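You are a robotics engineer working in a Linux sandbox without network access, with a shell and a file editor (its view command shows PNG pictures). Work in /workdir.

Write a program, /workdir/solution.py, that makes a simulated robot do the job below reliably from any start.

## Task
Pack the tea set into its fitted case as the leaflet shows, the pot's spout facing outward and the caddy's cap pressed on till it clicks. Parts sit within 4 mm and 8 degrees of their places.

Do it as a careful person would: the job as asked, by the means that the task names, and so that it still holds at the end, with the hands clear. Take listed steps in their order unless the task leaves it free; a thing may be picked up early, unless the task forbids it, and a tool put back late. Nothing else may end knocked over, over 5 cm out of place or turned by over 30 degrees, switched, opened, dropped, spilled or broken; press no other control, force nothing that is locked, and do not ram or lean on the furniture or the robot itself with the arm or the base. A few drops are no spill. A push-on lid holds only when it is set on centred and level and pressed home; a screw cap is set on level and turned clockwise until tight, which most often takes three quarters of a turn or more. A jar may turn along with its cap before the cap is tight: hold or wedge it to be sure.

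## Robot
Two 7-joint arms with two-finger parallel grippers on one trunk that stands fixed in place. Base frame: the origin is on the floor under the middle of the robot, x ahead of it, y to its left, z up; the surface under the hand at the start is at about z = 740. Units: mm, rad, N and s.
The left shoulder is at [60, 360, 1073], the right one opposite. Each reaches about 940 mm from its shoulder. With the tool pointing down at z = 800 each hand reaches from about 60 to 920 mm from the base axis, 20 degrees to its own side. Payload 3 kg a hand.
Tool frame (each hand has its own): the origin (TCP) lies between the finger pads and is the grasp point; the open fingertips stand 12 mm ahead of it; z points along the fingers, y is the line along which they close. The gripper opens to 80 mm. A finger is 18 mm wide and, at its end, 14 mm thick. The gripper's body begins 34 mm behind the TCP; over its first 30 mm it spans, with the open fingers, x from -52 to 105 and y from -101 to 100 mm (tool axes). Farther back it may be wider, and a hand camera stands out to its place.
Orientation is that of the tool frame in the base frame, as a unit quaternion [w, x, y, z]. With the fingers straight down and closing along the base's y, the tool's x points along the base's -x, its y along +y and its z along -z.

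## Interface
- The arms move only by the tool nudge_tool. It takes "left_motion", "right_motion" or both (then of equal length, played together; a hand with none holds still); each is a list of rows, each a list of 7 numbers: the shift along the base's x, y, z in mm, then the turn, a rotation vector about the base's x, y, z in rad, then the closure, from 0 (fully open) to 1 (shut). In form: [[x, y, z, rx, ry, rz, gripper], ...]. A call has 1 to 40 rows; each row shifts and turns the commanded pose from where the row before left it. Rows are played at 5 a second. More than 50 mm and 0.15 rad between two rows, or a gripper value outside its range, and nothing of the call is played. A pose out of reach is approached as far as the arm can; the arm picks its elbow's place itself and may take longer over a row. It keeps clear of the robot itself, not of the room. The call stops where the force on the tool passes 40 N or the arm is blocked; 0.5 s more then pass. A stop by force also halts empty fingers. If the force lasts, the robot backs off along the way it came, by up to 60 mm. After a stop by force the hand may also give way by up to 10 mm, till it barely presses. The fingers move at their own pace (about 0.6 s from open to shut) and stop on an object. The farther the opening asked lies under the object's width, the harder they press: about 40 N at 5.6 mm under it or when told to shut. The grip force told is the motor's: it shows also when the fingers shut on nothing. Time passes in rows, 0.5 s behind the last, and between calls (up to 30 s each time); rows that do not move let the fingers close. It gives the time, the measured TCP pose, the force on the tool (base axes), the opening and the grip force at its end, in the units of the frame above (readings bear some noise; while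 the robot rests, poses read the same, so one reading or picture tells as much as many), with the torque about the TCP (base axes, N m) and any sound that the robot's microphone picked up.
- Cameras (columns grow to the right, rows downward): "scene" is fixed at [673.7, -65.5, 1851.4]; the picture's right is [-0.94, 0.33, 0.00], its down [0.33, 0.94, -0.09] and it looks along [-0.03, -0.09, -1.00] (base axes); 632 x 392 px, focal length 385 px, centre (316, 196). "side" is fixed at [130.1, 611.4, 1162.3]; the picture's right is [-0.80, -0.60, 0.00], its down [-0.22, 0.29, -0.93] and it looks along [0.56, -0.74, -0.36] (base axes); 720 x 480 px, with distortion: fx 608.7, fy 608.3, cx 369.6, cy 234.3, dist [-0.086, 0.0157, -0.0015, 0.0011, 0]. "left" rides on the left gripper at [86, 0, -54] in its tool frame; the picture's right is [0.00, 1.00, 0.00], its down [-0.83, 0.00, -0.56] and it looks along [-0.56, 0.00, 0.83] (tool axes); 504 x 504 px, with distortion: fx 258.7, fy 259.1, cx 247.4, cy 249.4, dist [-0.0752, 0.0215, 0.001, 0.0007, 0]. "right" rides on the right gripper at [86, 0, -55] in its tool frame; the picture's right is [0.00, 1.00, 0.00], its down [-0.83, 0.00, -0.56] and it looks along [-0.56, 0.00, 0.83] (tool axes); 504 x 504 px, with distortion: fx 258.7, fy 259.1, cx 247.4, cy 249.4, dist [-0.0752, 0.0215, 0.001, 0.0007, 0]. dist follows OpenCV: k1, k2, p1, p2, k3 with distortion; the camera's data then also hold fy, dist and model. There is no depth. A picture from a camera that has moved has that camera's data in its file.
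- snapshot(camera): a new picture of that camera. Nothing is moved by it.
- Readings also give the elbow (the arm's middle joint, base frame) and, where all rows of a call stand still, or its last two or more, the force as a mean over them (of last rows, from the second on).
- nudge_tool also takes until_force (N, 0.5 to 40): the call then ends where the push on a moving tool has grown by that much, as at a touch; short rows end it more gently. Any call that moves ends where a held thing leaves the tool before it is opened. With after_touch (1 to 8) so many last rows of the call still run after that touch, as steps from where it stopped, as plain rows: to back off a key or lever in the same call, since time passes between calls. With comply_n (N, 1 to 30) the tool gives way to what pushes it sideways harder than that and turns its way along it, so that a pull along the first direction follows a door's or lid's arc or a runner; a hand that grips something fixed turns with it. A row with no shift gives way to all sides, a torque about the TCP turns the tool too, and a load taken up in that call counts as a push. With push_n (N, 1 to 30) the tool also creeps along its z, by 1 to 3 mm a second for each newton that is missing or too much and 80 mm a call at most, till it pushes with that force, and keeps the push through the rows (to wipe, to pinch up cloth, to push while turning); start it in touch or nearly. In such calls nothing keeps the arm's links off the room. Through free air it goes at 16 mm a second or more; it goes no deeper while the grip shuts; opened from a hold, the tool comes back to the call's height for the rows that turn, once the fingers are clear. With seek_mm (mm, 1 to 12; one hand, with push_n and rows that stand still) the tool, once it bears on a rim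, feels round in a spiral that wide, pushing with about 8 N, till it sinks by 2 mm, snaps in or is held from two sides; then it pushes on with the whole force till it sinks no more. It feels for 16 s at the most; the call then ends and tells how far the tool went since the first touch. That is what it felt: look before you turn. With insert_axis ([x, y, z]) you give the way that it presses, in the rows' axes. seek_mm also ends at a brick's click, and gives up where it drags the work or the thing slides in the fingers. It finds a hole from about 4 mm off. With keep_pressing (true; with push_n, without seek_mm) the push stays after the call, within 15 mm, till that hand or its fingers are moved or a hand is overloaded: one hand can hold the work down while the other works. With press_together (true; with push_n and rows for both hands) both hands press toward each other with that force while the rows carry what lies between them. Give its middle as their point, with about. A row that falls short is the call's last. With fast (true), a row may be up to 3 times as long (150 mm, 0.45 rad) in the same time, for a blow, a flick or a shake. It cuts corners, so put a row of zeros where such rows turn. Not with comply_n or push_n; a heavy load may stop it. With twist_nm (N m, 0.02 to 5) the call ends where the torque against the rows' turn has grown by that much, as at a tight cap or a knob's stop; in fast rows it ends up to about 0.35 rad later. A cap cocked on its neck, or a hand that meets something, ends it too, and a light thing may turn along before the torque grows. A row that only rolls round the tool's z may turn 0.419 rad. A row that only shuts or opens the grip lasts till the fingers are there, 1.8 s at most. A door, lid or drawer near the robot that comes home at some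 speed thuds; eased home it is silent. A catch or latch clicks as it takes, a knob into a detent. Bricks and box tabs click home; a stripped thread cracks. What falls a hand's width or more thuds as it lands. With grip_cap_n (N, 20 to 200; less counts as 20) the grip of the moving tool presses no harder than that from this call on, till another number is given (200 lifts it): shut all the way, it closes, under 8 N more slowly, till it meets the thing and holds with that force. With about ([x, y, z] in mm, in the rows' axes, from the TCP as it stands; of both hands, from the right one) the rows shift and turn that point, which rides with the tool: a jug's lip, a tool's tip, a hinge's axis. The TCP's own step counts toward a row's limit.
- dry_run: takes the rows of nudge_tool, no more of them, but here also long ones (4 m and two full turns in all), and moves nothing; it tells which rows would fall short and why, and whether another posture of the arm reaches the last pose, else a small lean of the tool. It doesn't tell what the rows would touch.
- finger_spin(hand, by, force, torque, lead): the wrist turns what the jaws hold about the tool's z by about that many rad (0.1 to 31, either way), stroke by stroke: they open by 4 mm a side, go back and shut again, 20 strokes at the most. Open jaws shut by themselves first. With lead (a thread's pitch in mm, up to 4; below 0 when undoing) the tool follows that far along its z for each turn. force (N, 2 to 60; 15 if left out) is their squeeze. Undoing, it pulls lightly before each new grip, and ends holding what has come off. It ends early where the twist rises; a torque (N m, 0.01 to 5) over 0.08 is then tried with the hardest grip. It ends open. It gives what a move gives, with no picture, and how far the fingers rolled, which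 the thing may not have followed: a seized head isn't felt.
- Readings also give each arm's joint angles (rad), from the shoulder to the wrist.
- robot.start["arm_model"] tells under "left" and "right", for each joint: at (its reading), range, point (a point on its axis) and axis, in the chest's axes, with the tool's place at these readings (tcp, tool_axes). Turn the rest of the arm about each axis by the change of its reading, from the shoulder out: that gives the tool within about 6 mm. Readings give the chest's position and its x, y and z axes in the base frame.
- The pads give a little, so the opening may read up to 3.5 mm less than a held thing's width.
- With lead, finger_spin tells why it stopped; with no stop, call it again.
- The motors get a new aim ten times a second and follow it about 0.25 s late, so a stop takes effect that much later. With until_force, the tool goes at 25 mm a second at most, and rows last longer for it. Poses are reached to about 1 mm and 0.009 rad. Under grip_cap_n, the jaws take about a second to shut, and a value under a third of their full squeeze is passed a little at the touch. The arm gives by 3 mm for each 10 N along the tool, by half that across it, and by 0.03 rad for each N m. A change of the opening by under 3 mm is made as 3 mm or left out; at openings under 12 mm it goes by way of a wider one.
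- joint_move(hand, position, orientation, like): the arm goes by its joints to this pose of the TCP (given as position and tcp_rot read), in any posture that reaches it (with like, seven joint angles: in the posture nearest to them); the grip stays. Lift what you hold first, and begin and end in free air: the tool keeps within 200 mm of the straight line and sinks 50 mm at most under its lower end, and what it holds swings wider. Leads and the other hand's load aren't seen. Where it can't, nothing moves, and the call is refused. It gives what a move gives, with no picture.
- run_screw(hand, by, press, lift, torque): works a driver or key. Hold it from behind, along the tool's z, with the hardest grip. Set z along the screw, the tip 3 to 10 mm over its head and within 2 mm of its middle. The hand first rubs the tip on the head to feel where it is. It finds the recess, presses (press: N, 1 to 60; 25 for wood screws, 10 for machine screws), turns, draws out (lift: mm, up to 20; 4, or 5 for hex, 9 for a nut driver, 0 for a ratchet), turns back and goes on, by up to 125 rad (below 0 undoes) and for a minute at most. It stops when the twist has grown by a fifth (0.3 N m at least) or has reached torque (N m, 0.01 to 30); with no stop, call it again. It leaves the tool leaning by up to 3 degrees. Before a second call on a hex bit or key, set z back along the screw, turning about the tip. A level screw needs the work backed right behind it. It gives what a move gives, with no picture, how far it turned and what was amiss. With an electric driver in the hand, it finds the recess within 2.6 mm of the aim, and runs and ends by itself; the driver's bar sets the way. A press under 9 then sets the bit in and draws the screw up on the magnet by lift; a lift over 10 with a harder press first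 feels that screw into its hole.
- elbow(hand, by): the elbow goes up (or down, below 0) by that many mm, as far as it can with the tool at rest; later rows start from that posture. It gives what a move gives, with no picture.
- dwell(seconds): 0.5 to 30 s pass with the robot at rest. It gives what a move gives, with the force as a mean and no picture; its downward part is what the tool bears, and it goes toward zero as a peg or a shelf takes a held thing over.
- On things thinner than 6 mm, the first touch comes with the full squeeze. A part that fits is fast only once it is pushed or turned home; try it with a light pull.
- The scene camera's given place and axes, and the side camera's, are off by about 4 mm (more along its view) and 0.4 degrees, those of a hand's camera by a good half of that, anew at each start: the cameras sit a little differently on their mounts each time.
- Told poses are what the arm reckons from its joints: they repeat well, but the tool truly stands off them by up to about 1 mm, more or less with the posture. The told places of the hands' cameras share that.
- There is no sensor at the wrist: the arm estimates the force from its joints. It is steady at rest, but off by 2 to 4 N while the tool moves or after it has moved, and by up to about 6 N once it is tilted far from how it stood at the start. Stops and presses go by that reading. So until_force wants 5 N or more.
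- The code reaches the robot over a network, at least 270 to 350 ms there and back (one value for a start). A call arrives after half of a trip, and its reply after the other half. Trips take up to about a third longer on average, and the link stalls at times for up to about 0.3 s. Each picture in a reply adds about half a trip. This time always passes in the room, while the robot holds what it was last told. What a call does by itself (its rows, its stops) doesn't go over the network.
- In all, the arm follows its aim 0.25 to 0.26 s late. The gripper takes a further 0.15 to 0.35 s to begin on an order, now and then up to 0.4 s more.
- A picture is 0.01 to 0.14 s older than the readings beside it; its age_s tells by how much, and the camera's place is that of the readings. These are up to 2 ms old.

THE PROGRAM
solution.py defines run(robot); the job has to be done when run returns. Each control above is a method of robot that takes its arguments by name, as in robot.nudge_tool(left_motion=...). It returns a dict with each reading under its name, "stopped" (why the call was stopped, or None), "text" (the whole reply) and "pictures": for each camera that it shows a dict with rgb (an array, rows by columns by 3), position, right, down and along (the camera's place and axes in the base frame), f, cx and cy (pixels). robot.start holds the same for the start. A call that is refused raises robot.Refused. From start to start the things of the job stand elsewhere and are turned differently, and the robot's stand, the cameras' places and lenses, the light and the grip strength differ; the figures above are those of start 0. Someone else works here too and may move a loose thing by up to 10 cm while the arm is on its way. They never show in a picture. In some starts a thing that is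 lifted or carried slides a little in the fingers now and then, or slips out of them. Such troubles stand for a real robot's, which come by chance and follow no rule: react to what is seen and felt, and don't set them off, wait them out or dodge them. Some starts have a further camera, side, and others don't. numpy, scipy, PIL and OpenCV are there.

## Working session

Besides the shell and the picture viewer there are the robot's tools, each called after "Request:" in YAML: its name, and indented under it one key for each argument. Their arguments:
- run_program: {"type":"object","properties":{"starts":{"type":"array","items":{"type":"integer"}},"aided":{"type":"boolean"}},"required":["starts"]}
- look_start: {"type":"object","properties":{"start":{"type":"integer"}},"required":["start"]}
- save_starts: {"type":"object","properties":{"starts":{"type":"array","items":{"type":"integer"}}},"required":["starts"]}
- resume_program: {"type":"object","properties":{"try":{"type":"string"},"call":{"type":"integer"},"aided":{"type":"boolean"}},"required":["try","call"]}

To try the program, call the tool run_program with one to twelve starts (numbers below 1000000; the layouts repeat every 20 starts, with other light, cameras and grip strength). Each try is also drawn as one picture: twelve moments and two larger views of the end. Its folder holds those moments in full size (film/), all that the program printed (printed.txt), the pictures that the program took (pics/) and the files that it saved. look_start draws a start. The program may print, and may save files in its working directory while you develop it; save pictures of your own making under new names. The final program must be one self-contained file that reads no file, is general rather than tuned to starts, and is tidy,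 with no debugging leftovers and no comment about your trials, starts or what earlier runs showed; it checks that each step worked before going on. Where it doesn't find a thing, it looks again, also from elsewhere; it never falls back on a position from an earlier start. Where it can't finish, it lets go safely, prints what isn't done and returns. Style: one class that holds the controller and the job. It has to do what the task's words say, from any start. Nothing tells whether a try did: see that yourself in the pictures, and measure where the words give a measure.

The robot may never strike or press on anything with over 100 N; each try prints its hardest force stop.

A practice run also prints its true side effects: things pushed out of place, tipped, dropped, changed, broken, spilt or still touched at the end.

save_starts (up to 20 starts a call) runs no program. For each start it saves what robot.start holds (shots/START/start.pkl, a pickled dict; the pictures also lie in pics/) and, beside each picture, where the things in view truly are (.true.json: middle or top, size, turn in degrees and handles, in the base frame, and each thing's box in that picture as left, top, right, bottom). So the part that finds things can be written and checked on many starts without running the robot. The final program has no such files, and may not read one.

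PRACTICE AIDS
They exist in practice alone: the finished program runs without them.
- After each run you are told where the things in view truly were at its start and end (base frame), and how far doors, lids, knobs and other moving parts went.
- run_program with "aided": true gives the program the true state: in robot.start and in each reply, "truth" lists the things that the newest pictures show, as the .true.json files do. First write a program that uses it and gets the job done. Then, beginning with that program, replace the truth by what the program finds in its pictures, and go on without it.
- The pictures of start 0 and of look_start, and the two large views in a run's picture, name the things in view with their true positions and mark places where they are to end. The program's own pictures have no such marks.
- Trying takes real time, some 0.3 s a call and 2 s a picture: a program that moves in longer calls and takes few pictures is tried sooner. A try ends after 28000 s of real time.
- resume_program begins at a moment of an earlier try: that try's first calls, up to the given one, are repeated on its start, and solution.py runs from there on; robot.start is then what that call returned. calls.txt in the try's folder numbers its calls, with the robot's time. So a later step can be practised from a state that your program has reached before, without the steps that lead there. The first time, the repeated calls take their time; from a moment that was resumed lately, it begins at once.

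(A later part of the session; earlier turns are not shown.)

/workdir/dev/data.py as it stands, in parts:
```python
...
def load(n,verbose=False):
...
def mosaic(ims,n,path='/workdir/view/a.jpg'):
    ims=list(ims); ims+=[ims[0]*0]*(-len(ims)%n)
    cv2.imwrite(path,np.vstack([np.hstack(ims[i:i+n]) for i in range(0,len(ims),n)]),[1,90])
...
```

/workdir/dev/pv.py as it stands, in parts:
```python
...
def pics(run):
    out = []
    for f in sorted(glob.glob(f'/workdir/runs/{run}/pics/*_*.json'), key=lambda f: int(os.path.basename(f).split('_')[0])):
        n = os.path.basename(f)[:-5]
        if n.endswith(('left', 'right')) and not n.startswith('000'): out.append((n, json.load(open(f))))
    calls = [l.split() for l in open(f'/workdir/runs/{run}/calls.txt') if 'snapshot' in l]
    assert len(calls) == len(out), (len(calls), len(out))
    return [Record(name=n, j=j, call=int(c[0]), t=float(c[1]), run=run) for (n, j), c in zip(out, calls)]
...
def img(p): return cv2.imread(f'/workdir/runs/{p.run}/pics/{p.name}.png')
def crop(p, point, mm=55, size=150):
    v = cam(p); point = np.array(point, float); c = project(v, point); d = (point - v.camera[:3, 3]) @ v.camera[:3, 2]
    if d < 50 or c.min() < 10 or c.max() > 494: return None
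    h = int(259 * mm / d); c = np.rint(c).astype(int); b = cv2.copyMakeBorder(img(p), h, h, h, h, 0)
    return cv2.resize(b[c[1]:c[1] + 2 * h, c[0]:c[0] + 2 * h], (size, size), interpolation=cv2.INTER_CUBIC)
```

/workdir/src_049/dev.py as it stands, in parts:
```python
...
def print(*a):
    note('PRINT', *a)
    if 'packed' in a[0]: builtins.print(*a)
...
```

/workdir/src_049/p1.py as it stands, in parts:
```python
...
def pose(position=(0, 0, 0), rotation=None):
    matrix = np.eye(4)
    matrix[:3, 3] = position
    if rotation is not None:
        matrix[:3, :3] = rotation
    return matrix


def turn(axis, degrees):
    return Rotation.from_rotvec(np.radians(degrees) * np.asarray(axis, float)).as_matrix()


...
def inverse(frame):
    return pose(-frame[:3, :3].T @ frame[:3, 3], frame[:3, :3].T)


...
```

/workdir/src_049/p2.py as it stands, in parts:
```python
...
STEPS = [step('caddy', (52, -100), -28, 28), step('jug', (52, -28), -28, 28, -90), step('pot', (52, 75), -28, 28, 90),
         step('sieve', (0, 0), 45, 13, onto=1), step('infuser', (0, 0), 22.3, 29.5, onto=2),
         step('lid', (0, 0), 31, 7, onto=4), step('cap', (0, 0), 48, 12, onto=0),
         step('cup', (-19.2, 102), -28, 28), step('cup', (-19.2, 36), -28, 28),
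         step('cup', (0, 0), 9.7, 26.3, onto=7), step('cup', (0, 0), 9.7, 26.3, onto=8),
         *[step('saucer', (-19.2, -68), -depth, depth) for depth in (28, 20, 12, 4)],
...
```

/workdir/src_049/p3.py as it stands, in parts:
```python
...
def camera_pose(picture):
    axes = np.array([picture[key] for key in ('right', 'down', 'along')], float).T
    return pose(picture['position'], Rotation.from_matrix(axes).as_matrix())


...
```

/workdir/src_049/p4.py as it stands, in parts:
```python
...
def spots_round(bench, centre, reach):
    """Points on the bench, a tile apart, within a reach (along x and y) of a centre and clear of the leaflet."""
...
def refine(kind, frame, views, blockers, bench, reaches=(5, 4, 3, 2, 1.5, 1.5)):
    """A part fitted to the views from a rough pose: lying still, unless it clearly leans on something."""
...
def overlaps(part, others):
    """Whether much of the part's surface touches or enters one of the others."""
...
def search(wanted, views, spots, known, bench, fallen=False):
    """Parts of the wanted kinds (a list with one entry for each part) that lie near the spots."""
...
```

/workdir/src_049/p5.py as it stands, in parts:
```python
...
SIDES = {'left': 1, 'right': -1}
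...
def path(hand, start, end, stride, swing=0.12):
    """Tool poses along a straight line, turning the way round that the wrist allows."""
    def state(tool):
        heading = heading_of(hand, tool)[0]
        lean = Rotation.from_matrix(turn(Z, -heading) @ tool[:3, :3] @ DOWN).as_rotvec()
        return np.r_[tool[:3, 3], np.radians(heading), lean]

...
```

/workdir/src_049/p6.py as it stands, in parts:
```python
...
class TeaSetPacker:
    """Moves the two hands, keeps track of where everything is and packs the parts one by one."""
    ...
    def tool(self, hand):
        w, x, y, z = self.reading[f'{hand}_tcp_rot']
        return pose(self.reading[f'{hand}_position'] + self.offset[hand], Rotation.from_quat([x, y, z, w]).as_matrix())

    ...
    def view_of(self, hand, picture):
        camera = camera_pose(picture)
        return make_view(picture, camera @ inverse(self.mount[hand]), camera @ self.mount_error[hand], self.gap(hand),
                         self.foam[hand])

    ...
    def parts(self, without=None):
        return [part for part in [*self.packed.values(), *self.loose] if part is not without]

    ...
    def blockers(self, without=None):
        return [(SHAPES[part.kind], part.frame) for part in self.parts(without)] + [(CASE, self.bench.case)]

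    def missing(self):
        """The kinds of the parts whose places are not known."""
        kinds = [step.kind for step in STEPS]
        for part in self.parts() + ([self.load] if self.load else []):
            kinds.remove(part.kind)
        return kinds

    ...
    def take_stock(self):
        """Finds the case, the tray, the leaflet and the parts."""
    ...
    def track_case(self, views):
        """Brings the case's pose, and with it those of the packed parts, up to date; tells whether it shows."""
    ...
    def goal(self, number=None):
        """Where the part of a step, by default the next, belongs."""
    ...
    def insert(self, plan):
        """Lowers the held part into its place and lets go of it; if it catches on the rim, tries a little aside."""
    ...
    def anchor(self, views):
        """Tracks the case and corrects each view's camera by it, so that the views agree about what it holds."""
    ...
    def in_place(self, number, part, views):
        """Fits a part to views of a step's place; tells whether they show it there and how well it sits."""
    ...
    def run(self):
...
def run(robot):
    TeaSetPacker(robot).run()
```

View /workdir/runs/049_start224/film.png

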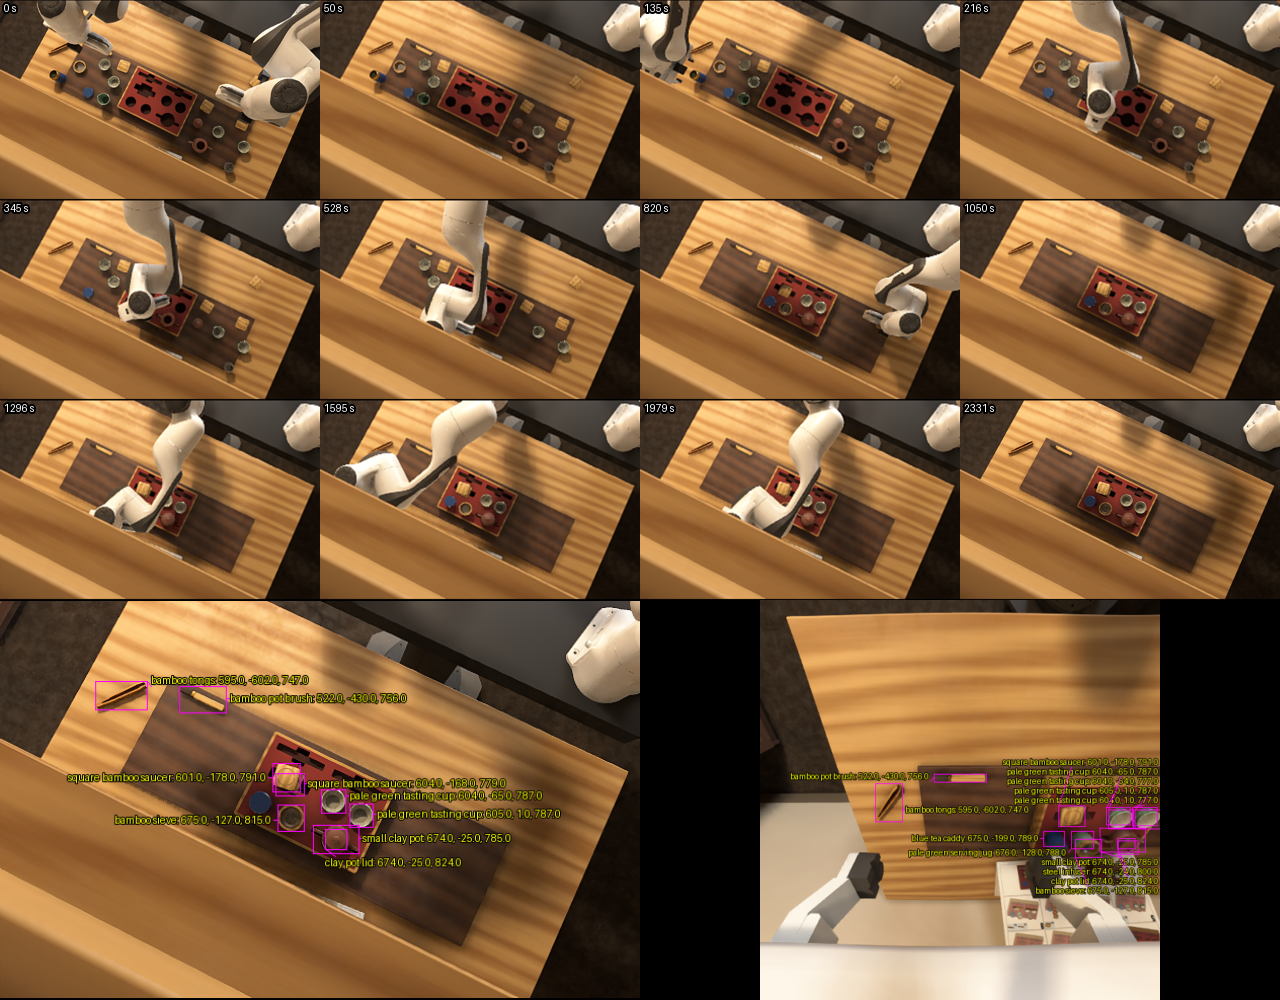

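View /workdir/runs/049_start229/film.png

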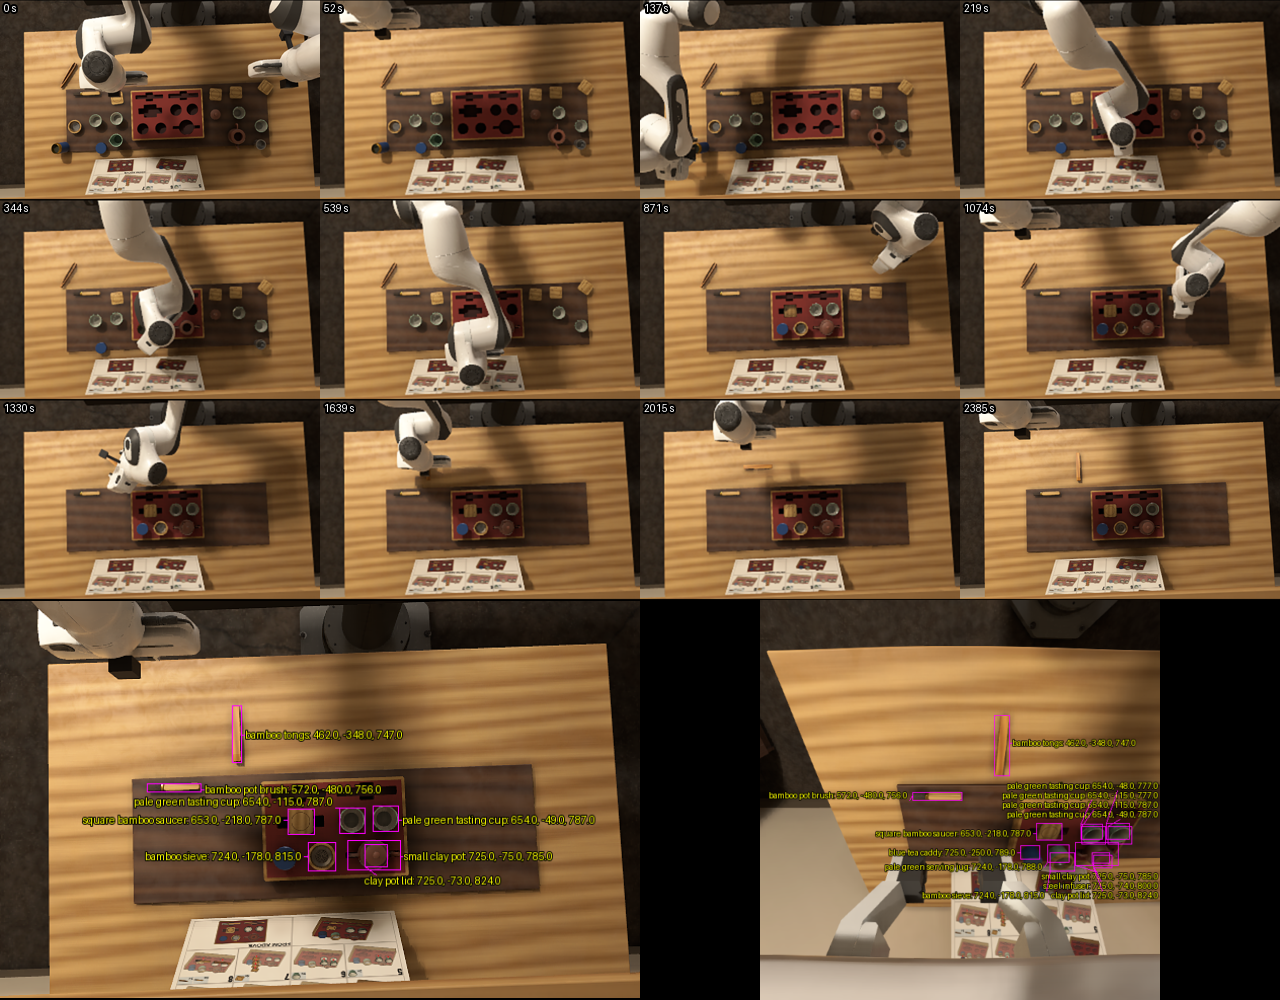

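```bash
cd /workdir && head -5 runs/046_start221/calls.txt; ls runs/046_start221 runs/047_start221; tail -5 runs/047_start221/solution.py | cut -c1-200; sed -n 1,8p runs/049_start224/calls.txt | cut -c1-250; grep -n -i "left the\|stopp" runs/049_start224/calls.txt | head; grep -n -i "left the\|stopp" runs/049_start229/calls.txt | head; ls dev/SRC.py; head -c 1500 dev/SRC.py
```

```text
1 2.9 s nudge_tool
2 3.2 s dry_run
3 5.5 s nudge_tool
4 5.8 s snapshot
5 6.5 s dry_run
runs/046_start221:
calls.txt
film
film.png
pics
printed.txt
solution.py

runs/047_start221:
calls.txt
film
film.png
printed.txt
solution.py
def run(robot):
    print('\n'.join(l for l in robot.start['text'].splitlines() if not l.startswith(('right_', 'chest'))))
1 3.5 s nudge_tool
2 3.9 s dry_run
3 7.5 s nudge_tool
4 7.7 s snapshot
5 8.5 s dry_run
6 11.1 s nudge_tool
7 11.6 s snapshot
8 12.1 s dry_run
dev/SRC.py
"""Packs the tea set into its fitted case in the order of the leaflet.

Lengths are in mm and poses are 4 x 4 matrices in the base frame. The parts and the case are found by
fitting their shapes to the edges in the hand cameras' pictures.
"""
from functools import cache
from itertools import product
from types import SimpleNamespace as Record

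import cv2
import numpy as np
from scipy.spatial import cKDTree
from scipy.spatial.transform import Rotation

X, Y, Z = np.eye(3)


# ---------------------------------------------------------------- poses

def pose(position=(0, 0, 0), rotation=None):
    matrix = np.eye(4)
    matrix[:3, 3] = position
    if rotation is not None:
        matrix[:3, :3] = rotation
    return matrix


def turn(axis, degrees):
    return Rotation.from_rotvec(np.radians(degrees) * np.asarray(axis, float)).as_matrix()


def carry(frame, points):
    return np.asarray(points, float) @ frame[:3, :3].T + frame[:3, 3]


def inverse(frame):
    return pose(-frame[:3, :3].T @ frame[:3, 3], frame[:3, :3].T)


def twisted(frame, twist):
    """The frame shifted by twist[:3] and turned about its own origin by twist[3:]."""
    return pose(frame[:3, 3] + twist[:3], Rotation.from_rotvec(twist[3:]).as_matrix() @ frame[:3, :3])


def raised(frame, height):
    return pose(height * Z) @ frame


def twist_between(start, end):
    return np.r_[end[:3, 3] - start[:3, 3], Rotation.from_matrix(end[:3, :3] @ start[:3, :3].T).as_rotvec()]


def unit(vectors):
    return vectors 
```

```bash
cd /workdir && cat > dev/f224.py <<'EOF'
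import sys; sys.path.insert(0, '/workdir/dev')
from pv import *
p = pics('049_start224')
ims, labs = [], []
for q in p:
    if 900 < q.t < 1500:
        c = crop(q, (603, -172, 790), 60, 200)
        if c is not None: ims.append(c); labs.append('%d c%d' % (q.t, q.call))
print(len(ims))
mosaic(ims[:48], 8, 'a', labs)
EOF
python3 dev/f224.py
```

```text
38
```

View /workdir/view/a.jpg

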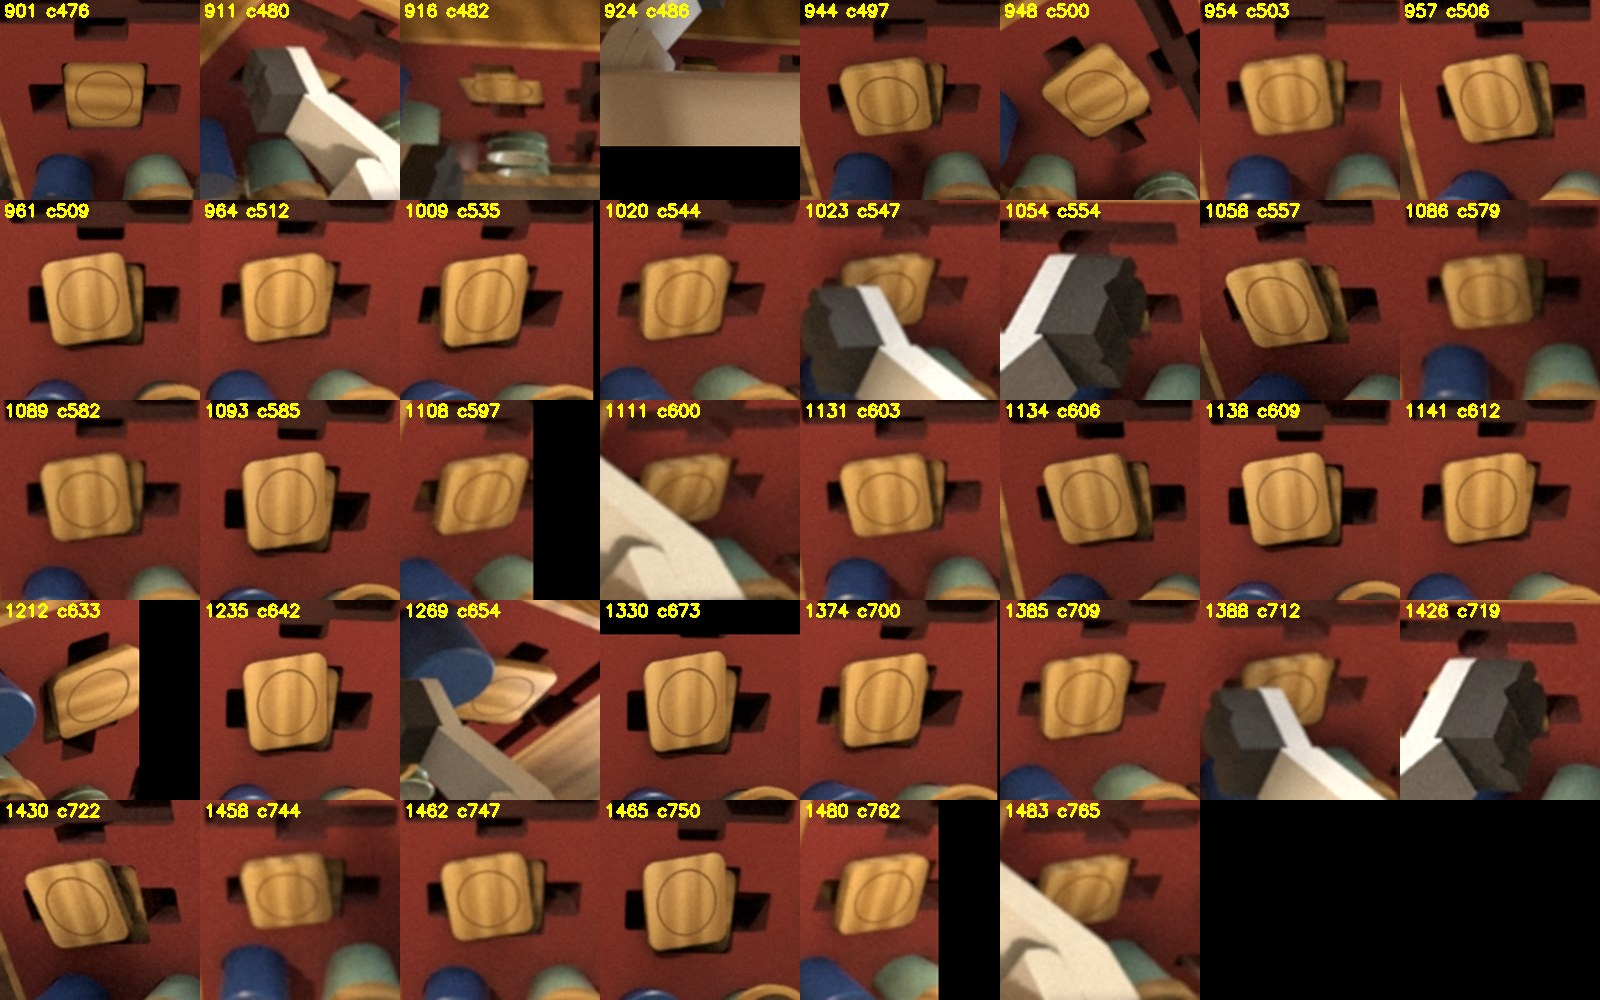

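```bash
cd /workdir && cat dev/slips.py; echo ------; cat dev/slips2.py; echo -----; for d in runs/0[2-4]*; do if [ -f $d/log.txt ]; then awk -v d=$(basename $d) '/DROP/{t=$1} /slipped out/{ if (t=="" || $1-t>15) print d, $1, $5 }' $d/log.txt; else grep -h "slipped out" $d/printed.txt | awk -v d=$(basename $d) '{print d, "-", $3}'; fi; done | tee /tmp/slips.txt | awk '{print $3}' | sort | uniq -c; cat /tmp/slips.txt | tr '\n' ';'; ls -d runs/0[2-4]* | wc -l
```

```text
# true pad overlap at each pick, and whether the part slipped afterwards
exec(open('/workdir/dev/rl.py').read())
import glob, re, collections
R = collections.defaultdict(list)
for d in sorted(sum((glob.glob(f'/workdir/runs/{p}_start*') for p in sys.argv[1:]), [])):
    S = shots(d.split('/')[-1]); L = open(d + '/log.txt').read().split('\n'); cur = None; ev = []
    for line in L:
        m = re.search(r'plan \d+ (\w+) (\w+)', line)
        if m: kind, hand = m[1], m[2]
        m = re.search(r'study #(\d+)', line)
        if m: n = int(m[1])
        m = re.match(r'\s*([\d.]+)\s+gap ([\d.]+)$', line)
        if m:
            s = S[n]; tcp = s['tool'][:3, 3]
            T = min((t for t in s['truth'] if t['name'].endswith(kind)), key=lambda t: np.linalg.norm(tcp - t['centre']), default=None)
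            if T is None: cur = None; continue
            tip = carry(s['tool'], [(-9, 0, 12), (9, 0, 12)])[:, 2].min()
            cur = dict(t=float(m[1]), over=T['centre'][2] + SHAPES[kind].middle[2] - tip, slip=None, run=d[-11:], kind=kind, hand=hand, slid=0); R[kind].append(cur); ev.append(cur)
        m = re.match(r'\s*([\d.]+)\s+stop.*in row (\d+).*left the tool', line)
        if m and cur: cur['slip'] = (round(float(m[1]) - cur['t'], 1), int(m[2]))
        m = re.search(r'load #\d+ \[([^\]]*)\]', line)
        if m and cur:
            v = np.array(m[1].split(), float); cur['slid'] = max(cur['slid'], np.linalg.norm(v[:3]) + np.linalg.norm(v[3:]) / 2)
    print(d[-11:], len(ev), 'slips', [(e['kind'], round(e['over'], 1), e['slip']) for e in ev if e['slip']], 'slid', [(e['kind'], round(e['slid'])) for e in ev if e['slid'] > 4])
for k, a in R.items(): print(k, len(a), 'slips', sum(bool(e['slip']) for e in a), 'overlap', np.percentile([e['over'] for e in a], [0, 10, 50, 90]))
------
exec(open('/workdir/dev/rl.py').read())
import glob, re, collections
for d in sorted(sum((glob.glob(f'/workdir/runs/{p}') for p in sys.argv[1:]), [])):
    S = shots(d.split('/')[-1]); L = open(d + '/log.txt').read().split('\n'); cur = None; ev = []
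    for line in L:
        m = re.search(r'plan \d+ (\w+) (\w+).*head (\S+) (\S+)', line)
        if m: kind, hand, heads = m[1], m[2], (m[3], m[4])
        m = re.search(r'study #(\d+)', line)
        if m: n = int(m[1])
        m = re.match(r'\s*([\d.]+)\s+gap ([\d.]+)$', line)
        if m:
            cur = None
            if kind != 'saucer': continue
            s = S[n]; tcp = s['tool'][:3, 3]
            T = min((t for t in s['truth'] if t['name'].endswith(kind)), key=lambda t: np.linalg.norm(tcp - t['centre']))
            rel = carry(inverse(s['tool']), T['centre']); yaw = (np.degrees(np.arctan2(s['tool'][1, 0], s['tool'][0, 0])) - T['yaw'] + 45) % 90 - 45
            cur = [d[-11:], m[1], hand, 'gap', m[2], 'rel', rel, 'yaw %.1f' % yaw, 'lean %.1f' % lean_of(s['tool']), 'tilt', T['tilt'], 'head', heads, 'at', np.array(T['centre']), T['name']]; ev.append(cur)
        m = re.match(r'\s*([\d.]+)\s+stop.*in row (\d+).*left the tool.*?(\[[^\]]*\])', line)
        if m and cur: cur += ['SLIP row', m[2], m[3]]
    for e in ev[:12]: print(*e)
-----
      2 brush
      1 caddy
      3 cup
      3 infuser
     23 saucer
      5 tongs
025_start19 419.2 infuser;025_start19 1101.8 tongs;025_start4 814.7 saucer;025_start4 863.3 saucer;025_start4 913.5 saucer;025_start4 969.1 saucer;025_start4 1135.4 saucer;025_start4 1191.2 saucer;025_start4 1835.1 saucer;028_start59 160.4 caddy;035_start105 - saucer;035_start106 - cup;035_start106 - saucer;040_start65 878.7 saucer;040_start65 1192.8 brush;040_start72 1361.9 saucer;040_start72 1466.8 saucer;040_start72 1512.5 saucer;040_start73 666.8 infuser;040_start73 1295.7 saucer;041_start137 1023.2 saucer;041_start138 814.6 cup;042_start140 583.5 cup;042_start144 963.2 saucer;042_start144 1028.9 saucer;042_start150 421.7 infuser;042_start150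 1072.4 saucer;043_start164 961.7 saucer;043_start169 1235.6 brush;043_start179 1054.7 saucer;045_start211 - saucer;048_start186 1242.5 tongs;048_start186 1292.9 tongs;048_start186 1908.3 tongs;049_start224 - saucer;049_start229 - tongs;049_start232 - saucer;139
```

```bash
cd /workdir && cat > dev/state.py <<'EOF'
# rebuilds the packer's knowledge from the pictures of a clean-build run
import sys, os; sys.path.insert(0, '/workdir/dev')
from pv import *
exec(open('/workdir/src/p6.py').read())
def picture_of(q): return {**q.j, 'rgb': img(q)[..., ::-1].copy()}
def hand_of(q): return q.name.split('_')[1]
def rebuild(run):
    cachef = f'/workdir/dev/state_{run}.pkl'
    me = TeaSetPacker.__new__(TeaSetPacker); p = pics(run)
    me.reading = {'left_finger_gap': 80.0, 'right_finger_gap': 80.0}
    if os.path.exists(cachef):
        vars(me).update(pickle.load(open(cachef, 'rb'))); return me, p
    st = {h: json.load(open(f'/workdir/runs/{run}/pics/000_{h}.json')) for h in SIDES}
    ref = pickle.loads(list(pickle.load(open('/workdir/runs/048_start180/states.pkl', 'rb')).values())[0])
    vars(me).update(ref)
    start = f'/workdir/shots/{run.split("start")[1]}/start.pkl'
    s = pickle.load(open(start, 'rb')); me.reading = s
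    me.mount = {hand: inverse(me.tool(hand)) @ camera_pose(s['pictures'][hand]) for hand in SIDES}
    queue = list(p)
    def pictures_from(hand, stations):
        for camera, tilt, heading in stations:
            if hand_of(queue[0]) == hand and np.linalg.norm(np.array(queue[0].j['position']) - camera) < 15:
                yield picture_of(queue.pop(0))
    me.pictures_from = pictures_from
    me.take_stock(); del me.pictures_from
    pickle.dump({k: v for k, v in vars(me).items() if k not in ('robot', 'reading')}, open(cachef, 'wb'))
    return me, p
def pack_first(me, n):
    for k in range(n):
        kind = STEPS[k].kind; part = Record(kind=kind, frame=me.goal(k)); me.packed[k] = part
        me.loose.remove(next(q for q in me.loose if q.kind == kind)) if False else None
        for i, q in enumerate(me.loose):
            if q.kind == kind: del me.loose[i]; break
def view(me, q, gap=80.0):
    me.reading = {'left_finger_gap': gap, 'right_finger_gap': gap}
    return me.view_of(hand_of(q), picture_of(q))
EOF
echo ok
```

```text
ok
```

Request:
save_starts:
  starts: [224,229]

```text
shots/224: start.pkl, pics/000_scene.true.json, pics/000_right.true.json, pics/000_left.true.json, pics/000_side.true.json
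shots/229: start.pkl, pics/000_scene.true.json, pics/000_right.true.json, pics/000_left.true.json, pics/000_side.true.json
```

```bash
cd /workdir && cat > dev/f224.py <<'EOF'
exec(open('/workdir/dev/state.py').read())
me, p = rebuild('049_start224')
print(pf(me.bench.case), [q.kind for q in me.loose])
pack_first(me, 14)
me.loose = [q for q in me.loose if q.kind != 'saucer']
by = {q.call: q for q in p}
close = [view(me, by[c]) for c in (497, 500)]
near = [view(me, by[c]) for c in (503, 506, 509, 512)]
me.track_case(near); print(pf(me.bench.case))
true = Record(kind='saucer', frame=pose((601, -178, 787), turn(Z, 9)))
r = refine('saucer', true.frame, near, me.blockers(), me.bench); print('true', pf(r.frame), r.support, 'overlaps', overlaps(r, me.parts()))
me.anchor(close)
v = me.in_place(14, Record(kind='saucer', frame=me.goal()), close); print('in_place', pf(v.frame), v.seen, v.shown)
for fallen, reach in ((False, 162), (True, 126)):
    f = search(me.missing(), near, spots_round(me.bench, me.goal()[:2, 3], (reach, reach)), me.parts(), me.bench, fallen)
    print(fallen, [(pf(q.frame), q.support) for q in f])
EOF
time python3 dev/f224.py
```

```text
[ 623.5 -100.   787.4] t0.0 y0 ['cup', 'cup', 'cup', 'cup', 'jug', 'lid', 'pot', 'cap', 'caddy', 'saucer', 'saucer', 'saucer', 'saucer', 'sieve', 'brush', 'infuser', 'tongs']
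[ 623.2 -100.4  787.2] t0.0 y-0
true [ 600.8 -178.3  786.9] t0.0 y9 namespace(edges=np.float64(0.7914598394996551), colour=np.float32(0.9652852), seen=np.float64(1460.5759011765435), score=np.float64(0.7834142367061772)) overlaps True
in_place [ 598.3 -176.6  791.1] t10.5 y0 namespace(edges=np.float64(0.43646567593785107), colour=np.float32(0.89161944), seen=np.float64(679.5518988473914), score=np.float64(0.3629835545102725)) False
False []
True [('[ 711.  -117.6  804.5] t46.9 y159', namespace(edges=np.float64(0.5522821341629526), colour=np.float32(0.78621376), seen=np.float64(242.712708741541), score=np.float64(0.4681232217228957)))]
real	0m43.926s
user	0m45.996s
sys	0m0.386s
```

```bash
cd /workdir && cat > dev/f229.py <<'EOF'
import sys; sys.path.insert(0, '/workdir/dev')
from pv import *
p = pics('049_start229')
sel = [q for q in p if 1085 < q.t < 1400]
print([(q.call, q.t) for q in sel])
mosaic([cv2.resize(img(q), (260, 260), interpolation=cv2.INTER_AREA) for q in sel[:30]], 6, 'a', ['%d c%d' % (q.t, q.call) for q in sel])
EOF
python3 dev/f229.py
```

```text
[(543, 1087.3), (553, 1111.9), (557, 1119.1), (560, 1124.4), (566, 1137.4), (568, 1140.0), (575, 1151.0), (580, 1157.5), (582, 1162.1), (586, 1169.6), (589, 1174.9), (597, 1189.5), (600, 1192.8), (603, 1196.2), (606, 1199.5), (611, 1236.2), (613, 1240.8), (617, 1252.3), (620, 1257.7), (626, 1266.6), (634, 1281.9), (637, 1285.2), (640, 1288.6), (643, 1292.0), (648, 1317.7), (652, 1330.2), (657, 1346.8), (660, 1352.2), (666, 1363.6), (669, 1366.9), (672, 1370.4), (675, 1373.8)]
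```

View /workdir/view/a.jpg

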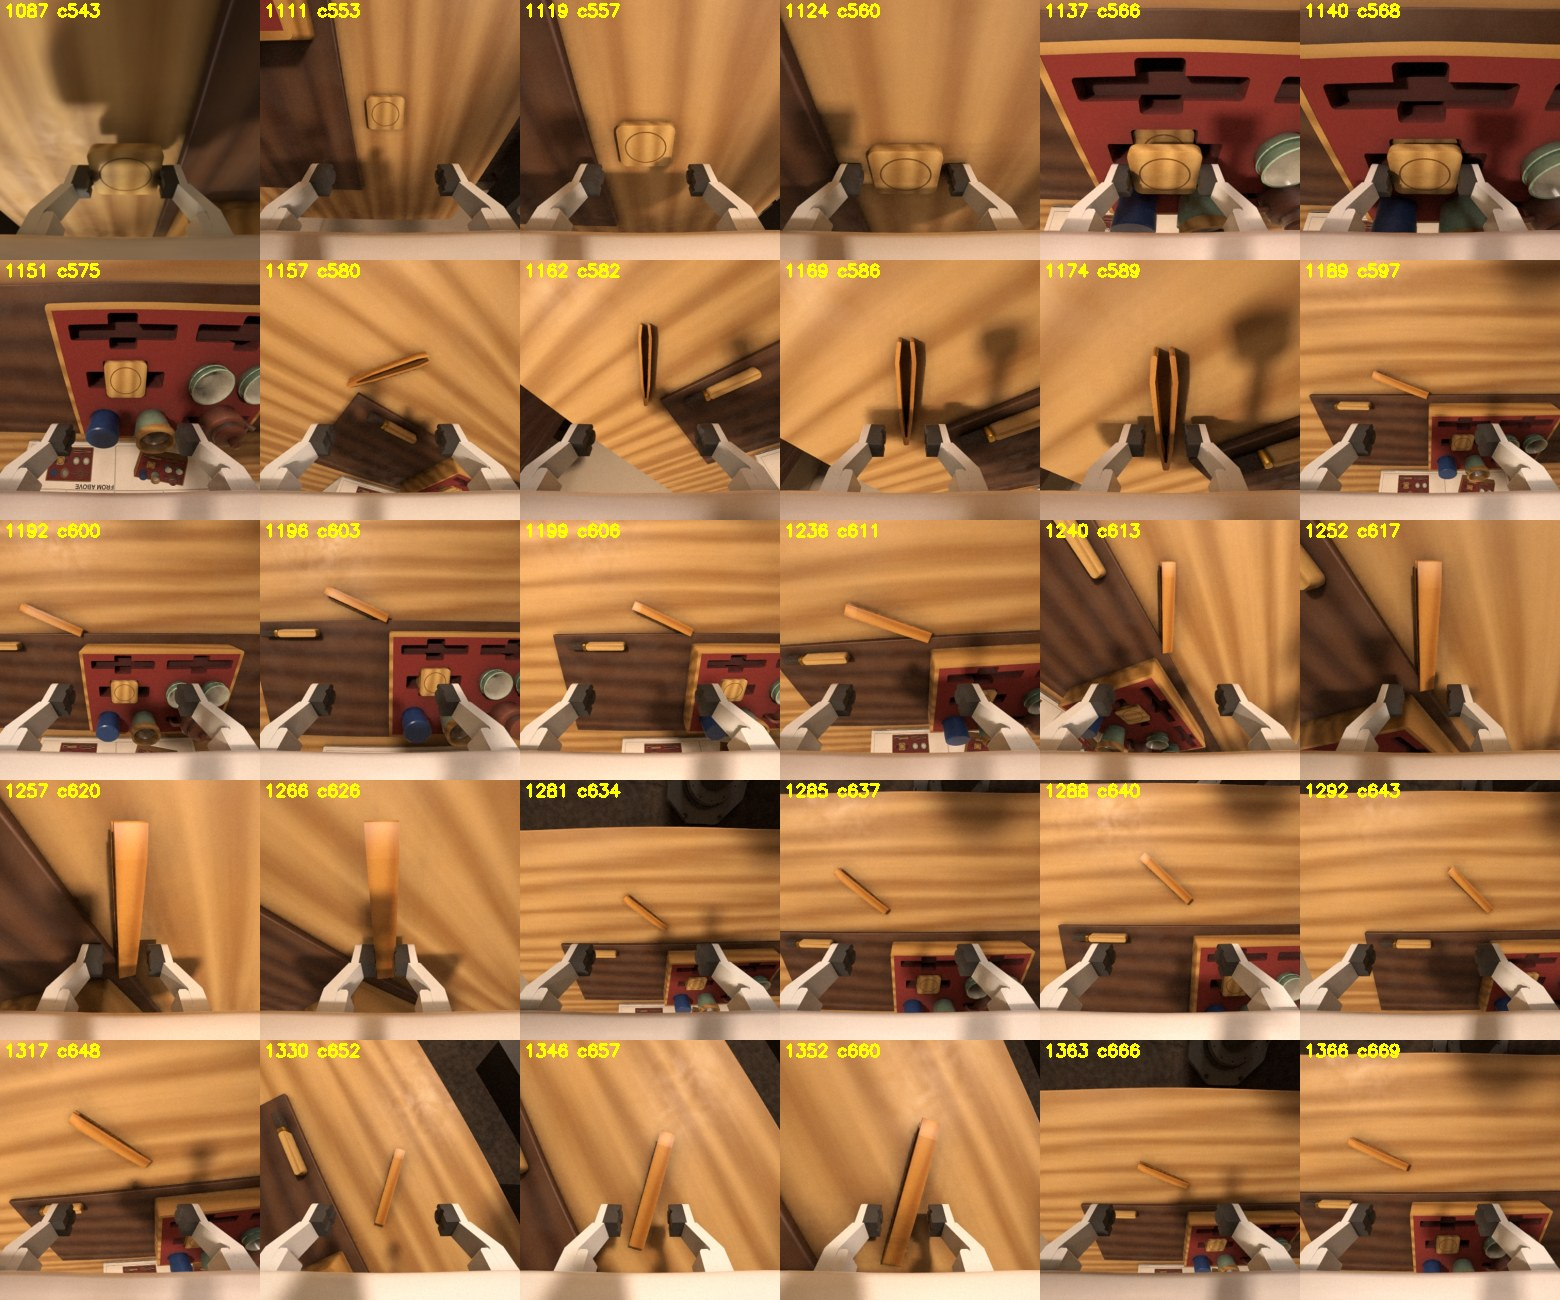

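```bash
cd /workdir && cat > dev/bars.py <<'EOF'
import glob, re, collections
G = collections.defaultdict(list)
for d in sorted(glob.glob('/workdir/runs/0[34]*/log.txt')):
    kind = None; tilt = None
    for line in open(d):
        m = re.search(r'plan \d+ (\w+) ', line)
        if m: kind = m[1]
        m = re.search(r'study.*truth d\[.*\] t([\d.]+)', line)
        if m: tilt = float(m[1])
        m = re.match(r'\s*([\d.]+)\s+gap ([\d.]+)$', line)
        if m and kind in ('brush', 'tongs') and tilt is not None: G[kind, int(round(tilt / 45) * 45)].append(float(m[2]))
        m = re.search(r'PACKED \d+ (brush|tongs).*truth d\[.*\] t([\d.]+)', line)
        if m and float(m[2]) > 8: print(d.split('/')[-2], m[1], 'packed with tilt', m[2])
import numpy as np
for k, v in sorted(G.items()): print(k, len(v), np.percentile(v, [0, 5, 25, 50, 75, 95, 100]).round(1))
EOF
python3 dev/bars.py; grep -c "DROP tongs" runs/0*/log.txt | grep -v ":0"; grep -c "DROP brush" runs/0*/log.txt | grep -v ":0"; cat dev/reg2.py; cat dev/ed.py; cat dev/sum.sh; cat shots/229/pics/000_scene.true.json | python3 -c "
import json,sys
j=json.load(sys.stdin); j=j if isinstance(j,list) else j.get('things', j)
for t in j:
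    if 'brush' in str(t) or 'tongs' in str(t): print(t)"
```

```text
043_start169 tongs packed with tilt 180
043_start169 brush packed with tilt 90
('brush', 0) 58 [12.6 12.6 12.8 12.9 13.  13.1 13.2]
('brush', 45) 1 [12.9 12.9 12.9 12.9 12.9 12.9 12.9]
('brush', 90) 1 [13.9 13.9 13.9 13.9 13.9 13.9 13.9]
('tongs', 0) 56 [12.4 12.5 12.6 12.6 12.8 13.  13. ]
('tongs', 90) 22 [14.1 14.1 14.1 14.1 14.4 14.4 14.4]
('tongs', 180) 1 [12.8 12.8 12.8 12.8 12.8 12.8 12.8]
runs/040_start75/log.txt:1
runs/043_start169/log.txt:1
runs/040_start72/log.txt:1
"""search regression on logged surveys: reg2.py PREFIX..."""
import sys, glob, time
from rl import *
def stock(run):
    S = shots(run); n = next(i for i, s in enumerate(S) if s['parts']); T = {}
    for s in S[:n]:
        for t in s['truth'] or []: T[(t['name'], tuple(np.round(np.array(t['centre']) / 5)))] = t
    R = [i for i in range(n) if S[i]['hand'] == 'right'][-6:]; L = [i for i in range(n) if S[i]['hand'] == 'left'][-6:]
    return B(S[n]), [V(S[i]) for i in R + L], list(T.values())
def judge(parts, T):
    out = []
    for p in parts:
        k, f = p.kind, p.frame; m = carry(f, SHAPES[k].middle * Z); C = [t for t in T if t['name'].endswith(k)]
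        if C:
            t = min(C, key=lambda t: np.linalg.norm(m - t['centre'])); e = np.linalg.norm(m - t['centre'])
            dy = (np.degrees(np.arctan2(f[1, 0], f[0, 0])) - t['yaw'] + 180 + 180 * (k == 'pot')) % 360 - 180 if KINDS[k].symmetry == 1 else 0
            if e > 4 or abs(tilt_of(f) - t['tilt']) > 6 or 8 < abs(dy): out.append('%s %s s%.2f | %s t%s dy%.0f' % (k, pf(f), p.support.score, t['centre'], t['tilt'], dy))
    return out
if __name__ == '__main__':
  for d in sorted(sum((glob.glob(f'/workdir/runs/{p}') for p in sys.argv[1:]), [])):
    bench, views, T = stock(d.split('/')[-1]); t = time.process_time()
    found = search([s.kind for s in STEPS], views, spots_round(bench, bench.tray[:2, 3] - (35, 0), (306, 612)), [], bench)
    w = sorted(found, key=lambda p: p.support.score)[:3]
    print(d.split('/')[-1], len(found), '%.0fs' % (time.process_time() - t), ' '.join('%s%.2f' % (p.kind[:3], p.support.score) for p in w), judge(found, T), 'tray', bench.tray[:2, 3], flush=True)
def sub(f, a, b, n=1):
    f = '/workdir/src/' + f + '.py'
    s = open(f).read(); assert s.count(a) >= 1, (f, a); open(f, 'w').write(s.replace(a, b) if n == 0 else s.replace(a, b, n))
#!/bin/bash
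# summary of troubles in runs with prefix $1
for d in /workdir/runs/$1_start*; do
  echo "== $(basename $d) $(grep -c PACKED $d/log.txt) packed, $(grep -c RELAY $d/log.txt) relay plans, $(grep PACKED $d/log.txt | tail -1 | grep -o 'cpu.*')"
  grep -E "PRINT|Traceback|Error|missing \['" $d/log.txt | grep -v "is packed" | cut -c1-${2:-130} | sed 's/PRINT Setback: //'
done
{'name': 'bamboo tongs', 'centre': [490.0, -560.0, 747.0], 'size': [120.0, 16.0, 15.0], 'yaw': 148.0, 'tilt': 0, 'foot_top_z': [740.0, 755.0], 'box': [118, 122, 152, 173]}
{'name': 'bamboo pot brush', 'centre': [572.0, -480.0, 756.0], 'size': [110.0, 14.0, 15.0], 'yaw': -90.0, 'tilt': 0, 'foot_top_z': [749.0, 764.0], 'box': [145, 180, 198, 188]}
```

```bash
cd /workdir
cat > dev/bars2.py <<'EOF'
import glob, re, collections, numpy as np
rows = []
for d in sorted(glob.glob('/workdir/runs/0[234]*/log.txt')):
    kind = None; tilt = 0; G = collections.defaultdict(list)
    for line in open(d):
        m = re.search(r'plan \d+ (\w+) (\w+) (\w+)', line)
        if m: kind, hand, way = m[1], m[2], m[3]
        m = re.search(r'study.*truth d\[.*\] t([\d.]+)', line)
        if m: tilt = float(m[1])
        m = re.match(r'\s*([\d.]+)\s+gap ([\d.]+)$', line)
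        if m and way == 'direct' and tilt < 20: G[kind].append(float(m[2]))
    if G['brush'] and G['saucer'] and G['tongs']: rows.append((np.median(G['saucer']), G['brush'][0], G['tongs'][0]))
r = np.array(rows); print(len(r), r.mean(0), r.std(0), r.min(0), r.max(0)); print(np.corrcoef(r.T).round(2))
print(np.sort(r[:, 1])[-8:], np.sort(r[:, 2])[-8:])
EOF
python3 dev/bars2.py; grep -n "direct\b" src/p5.py src/p6.py src/dev.py | cut -c1-170
```

```text
71 [48.97746479 12.8915493  12.66478873] [0.13629626 0.15631899 0.16106913] [48.7 12.6 12.4] [49.3 13.3 13. ]
[[1.   0.51 0.34]
 [0.51 1.   0.44]
 [0.34 0.44 1.  ]]
[13.1 13.1 13.1 13.2 13.2 13.2 13.3 13.3] [12.9 12.9 13.  13.  13.  13.  13.  13. ]
src/p5.py:217:def plans(picks, goals, cloud, bench, direct):
src/p5.py:231:                paired.append(Record(**{**vars(pick), 'cost': cost}, goal=goal, place=tool, direct=direct))
src/p6.py:686:        if plan.direct:
src/dev.py:49:wrap('choose', lambda s, p, *a: p and note('plan', len(s.packed), p.part.kind, p.hand, 'direct' if p.direct else 'RELAY %s' % p.goal[:3, 3], 'c%.1f' % p.cos
```

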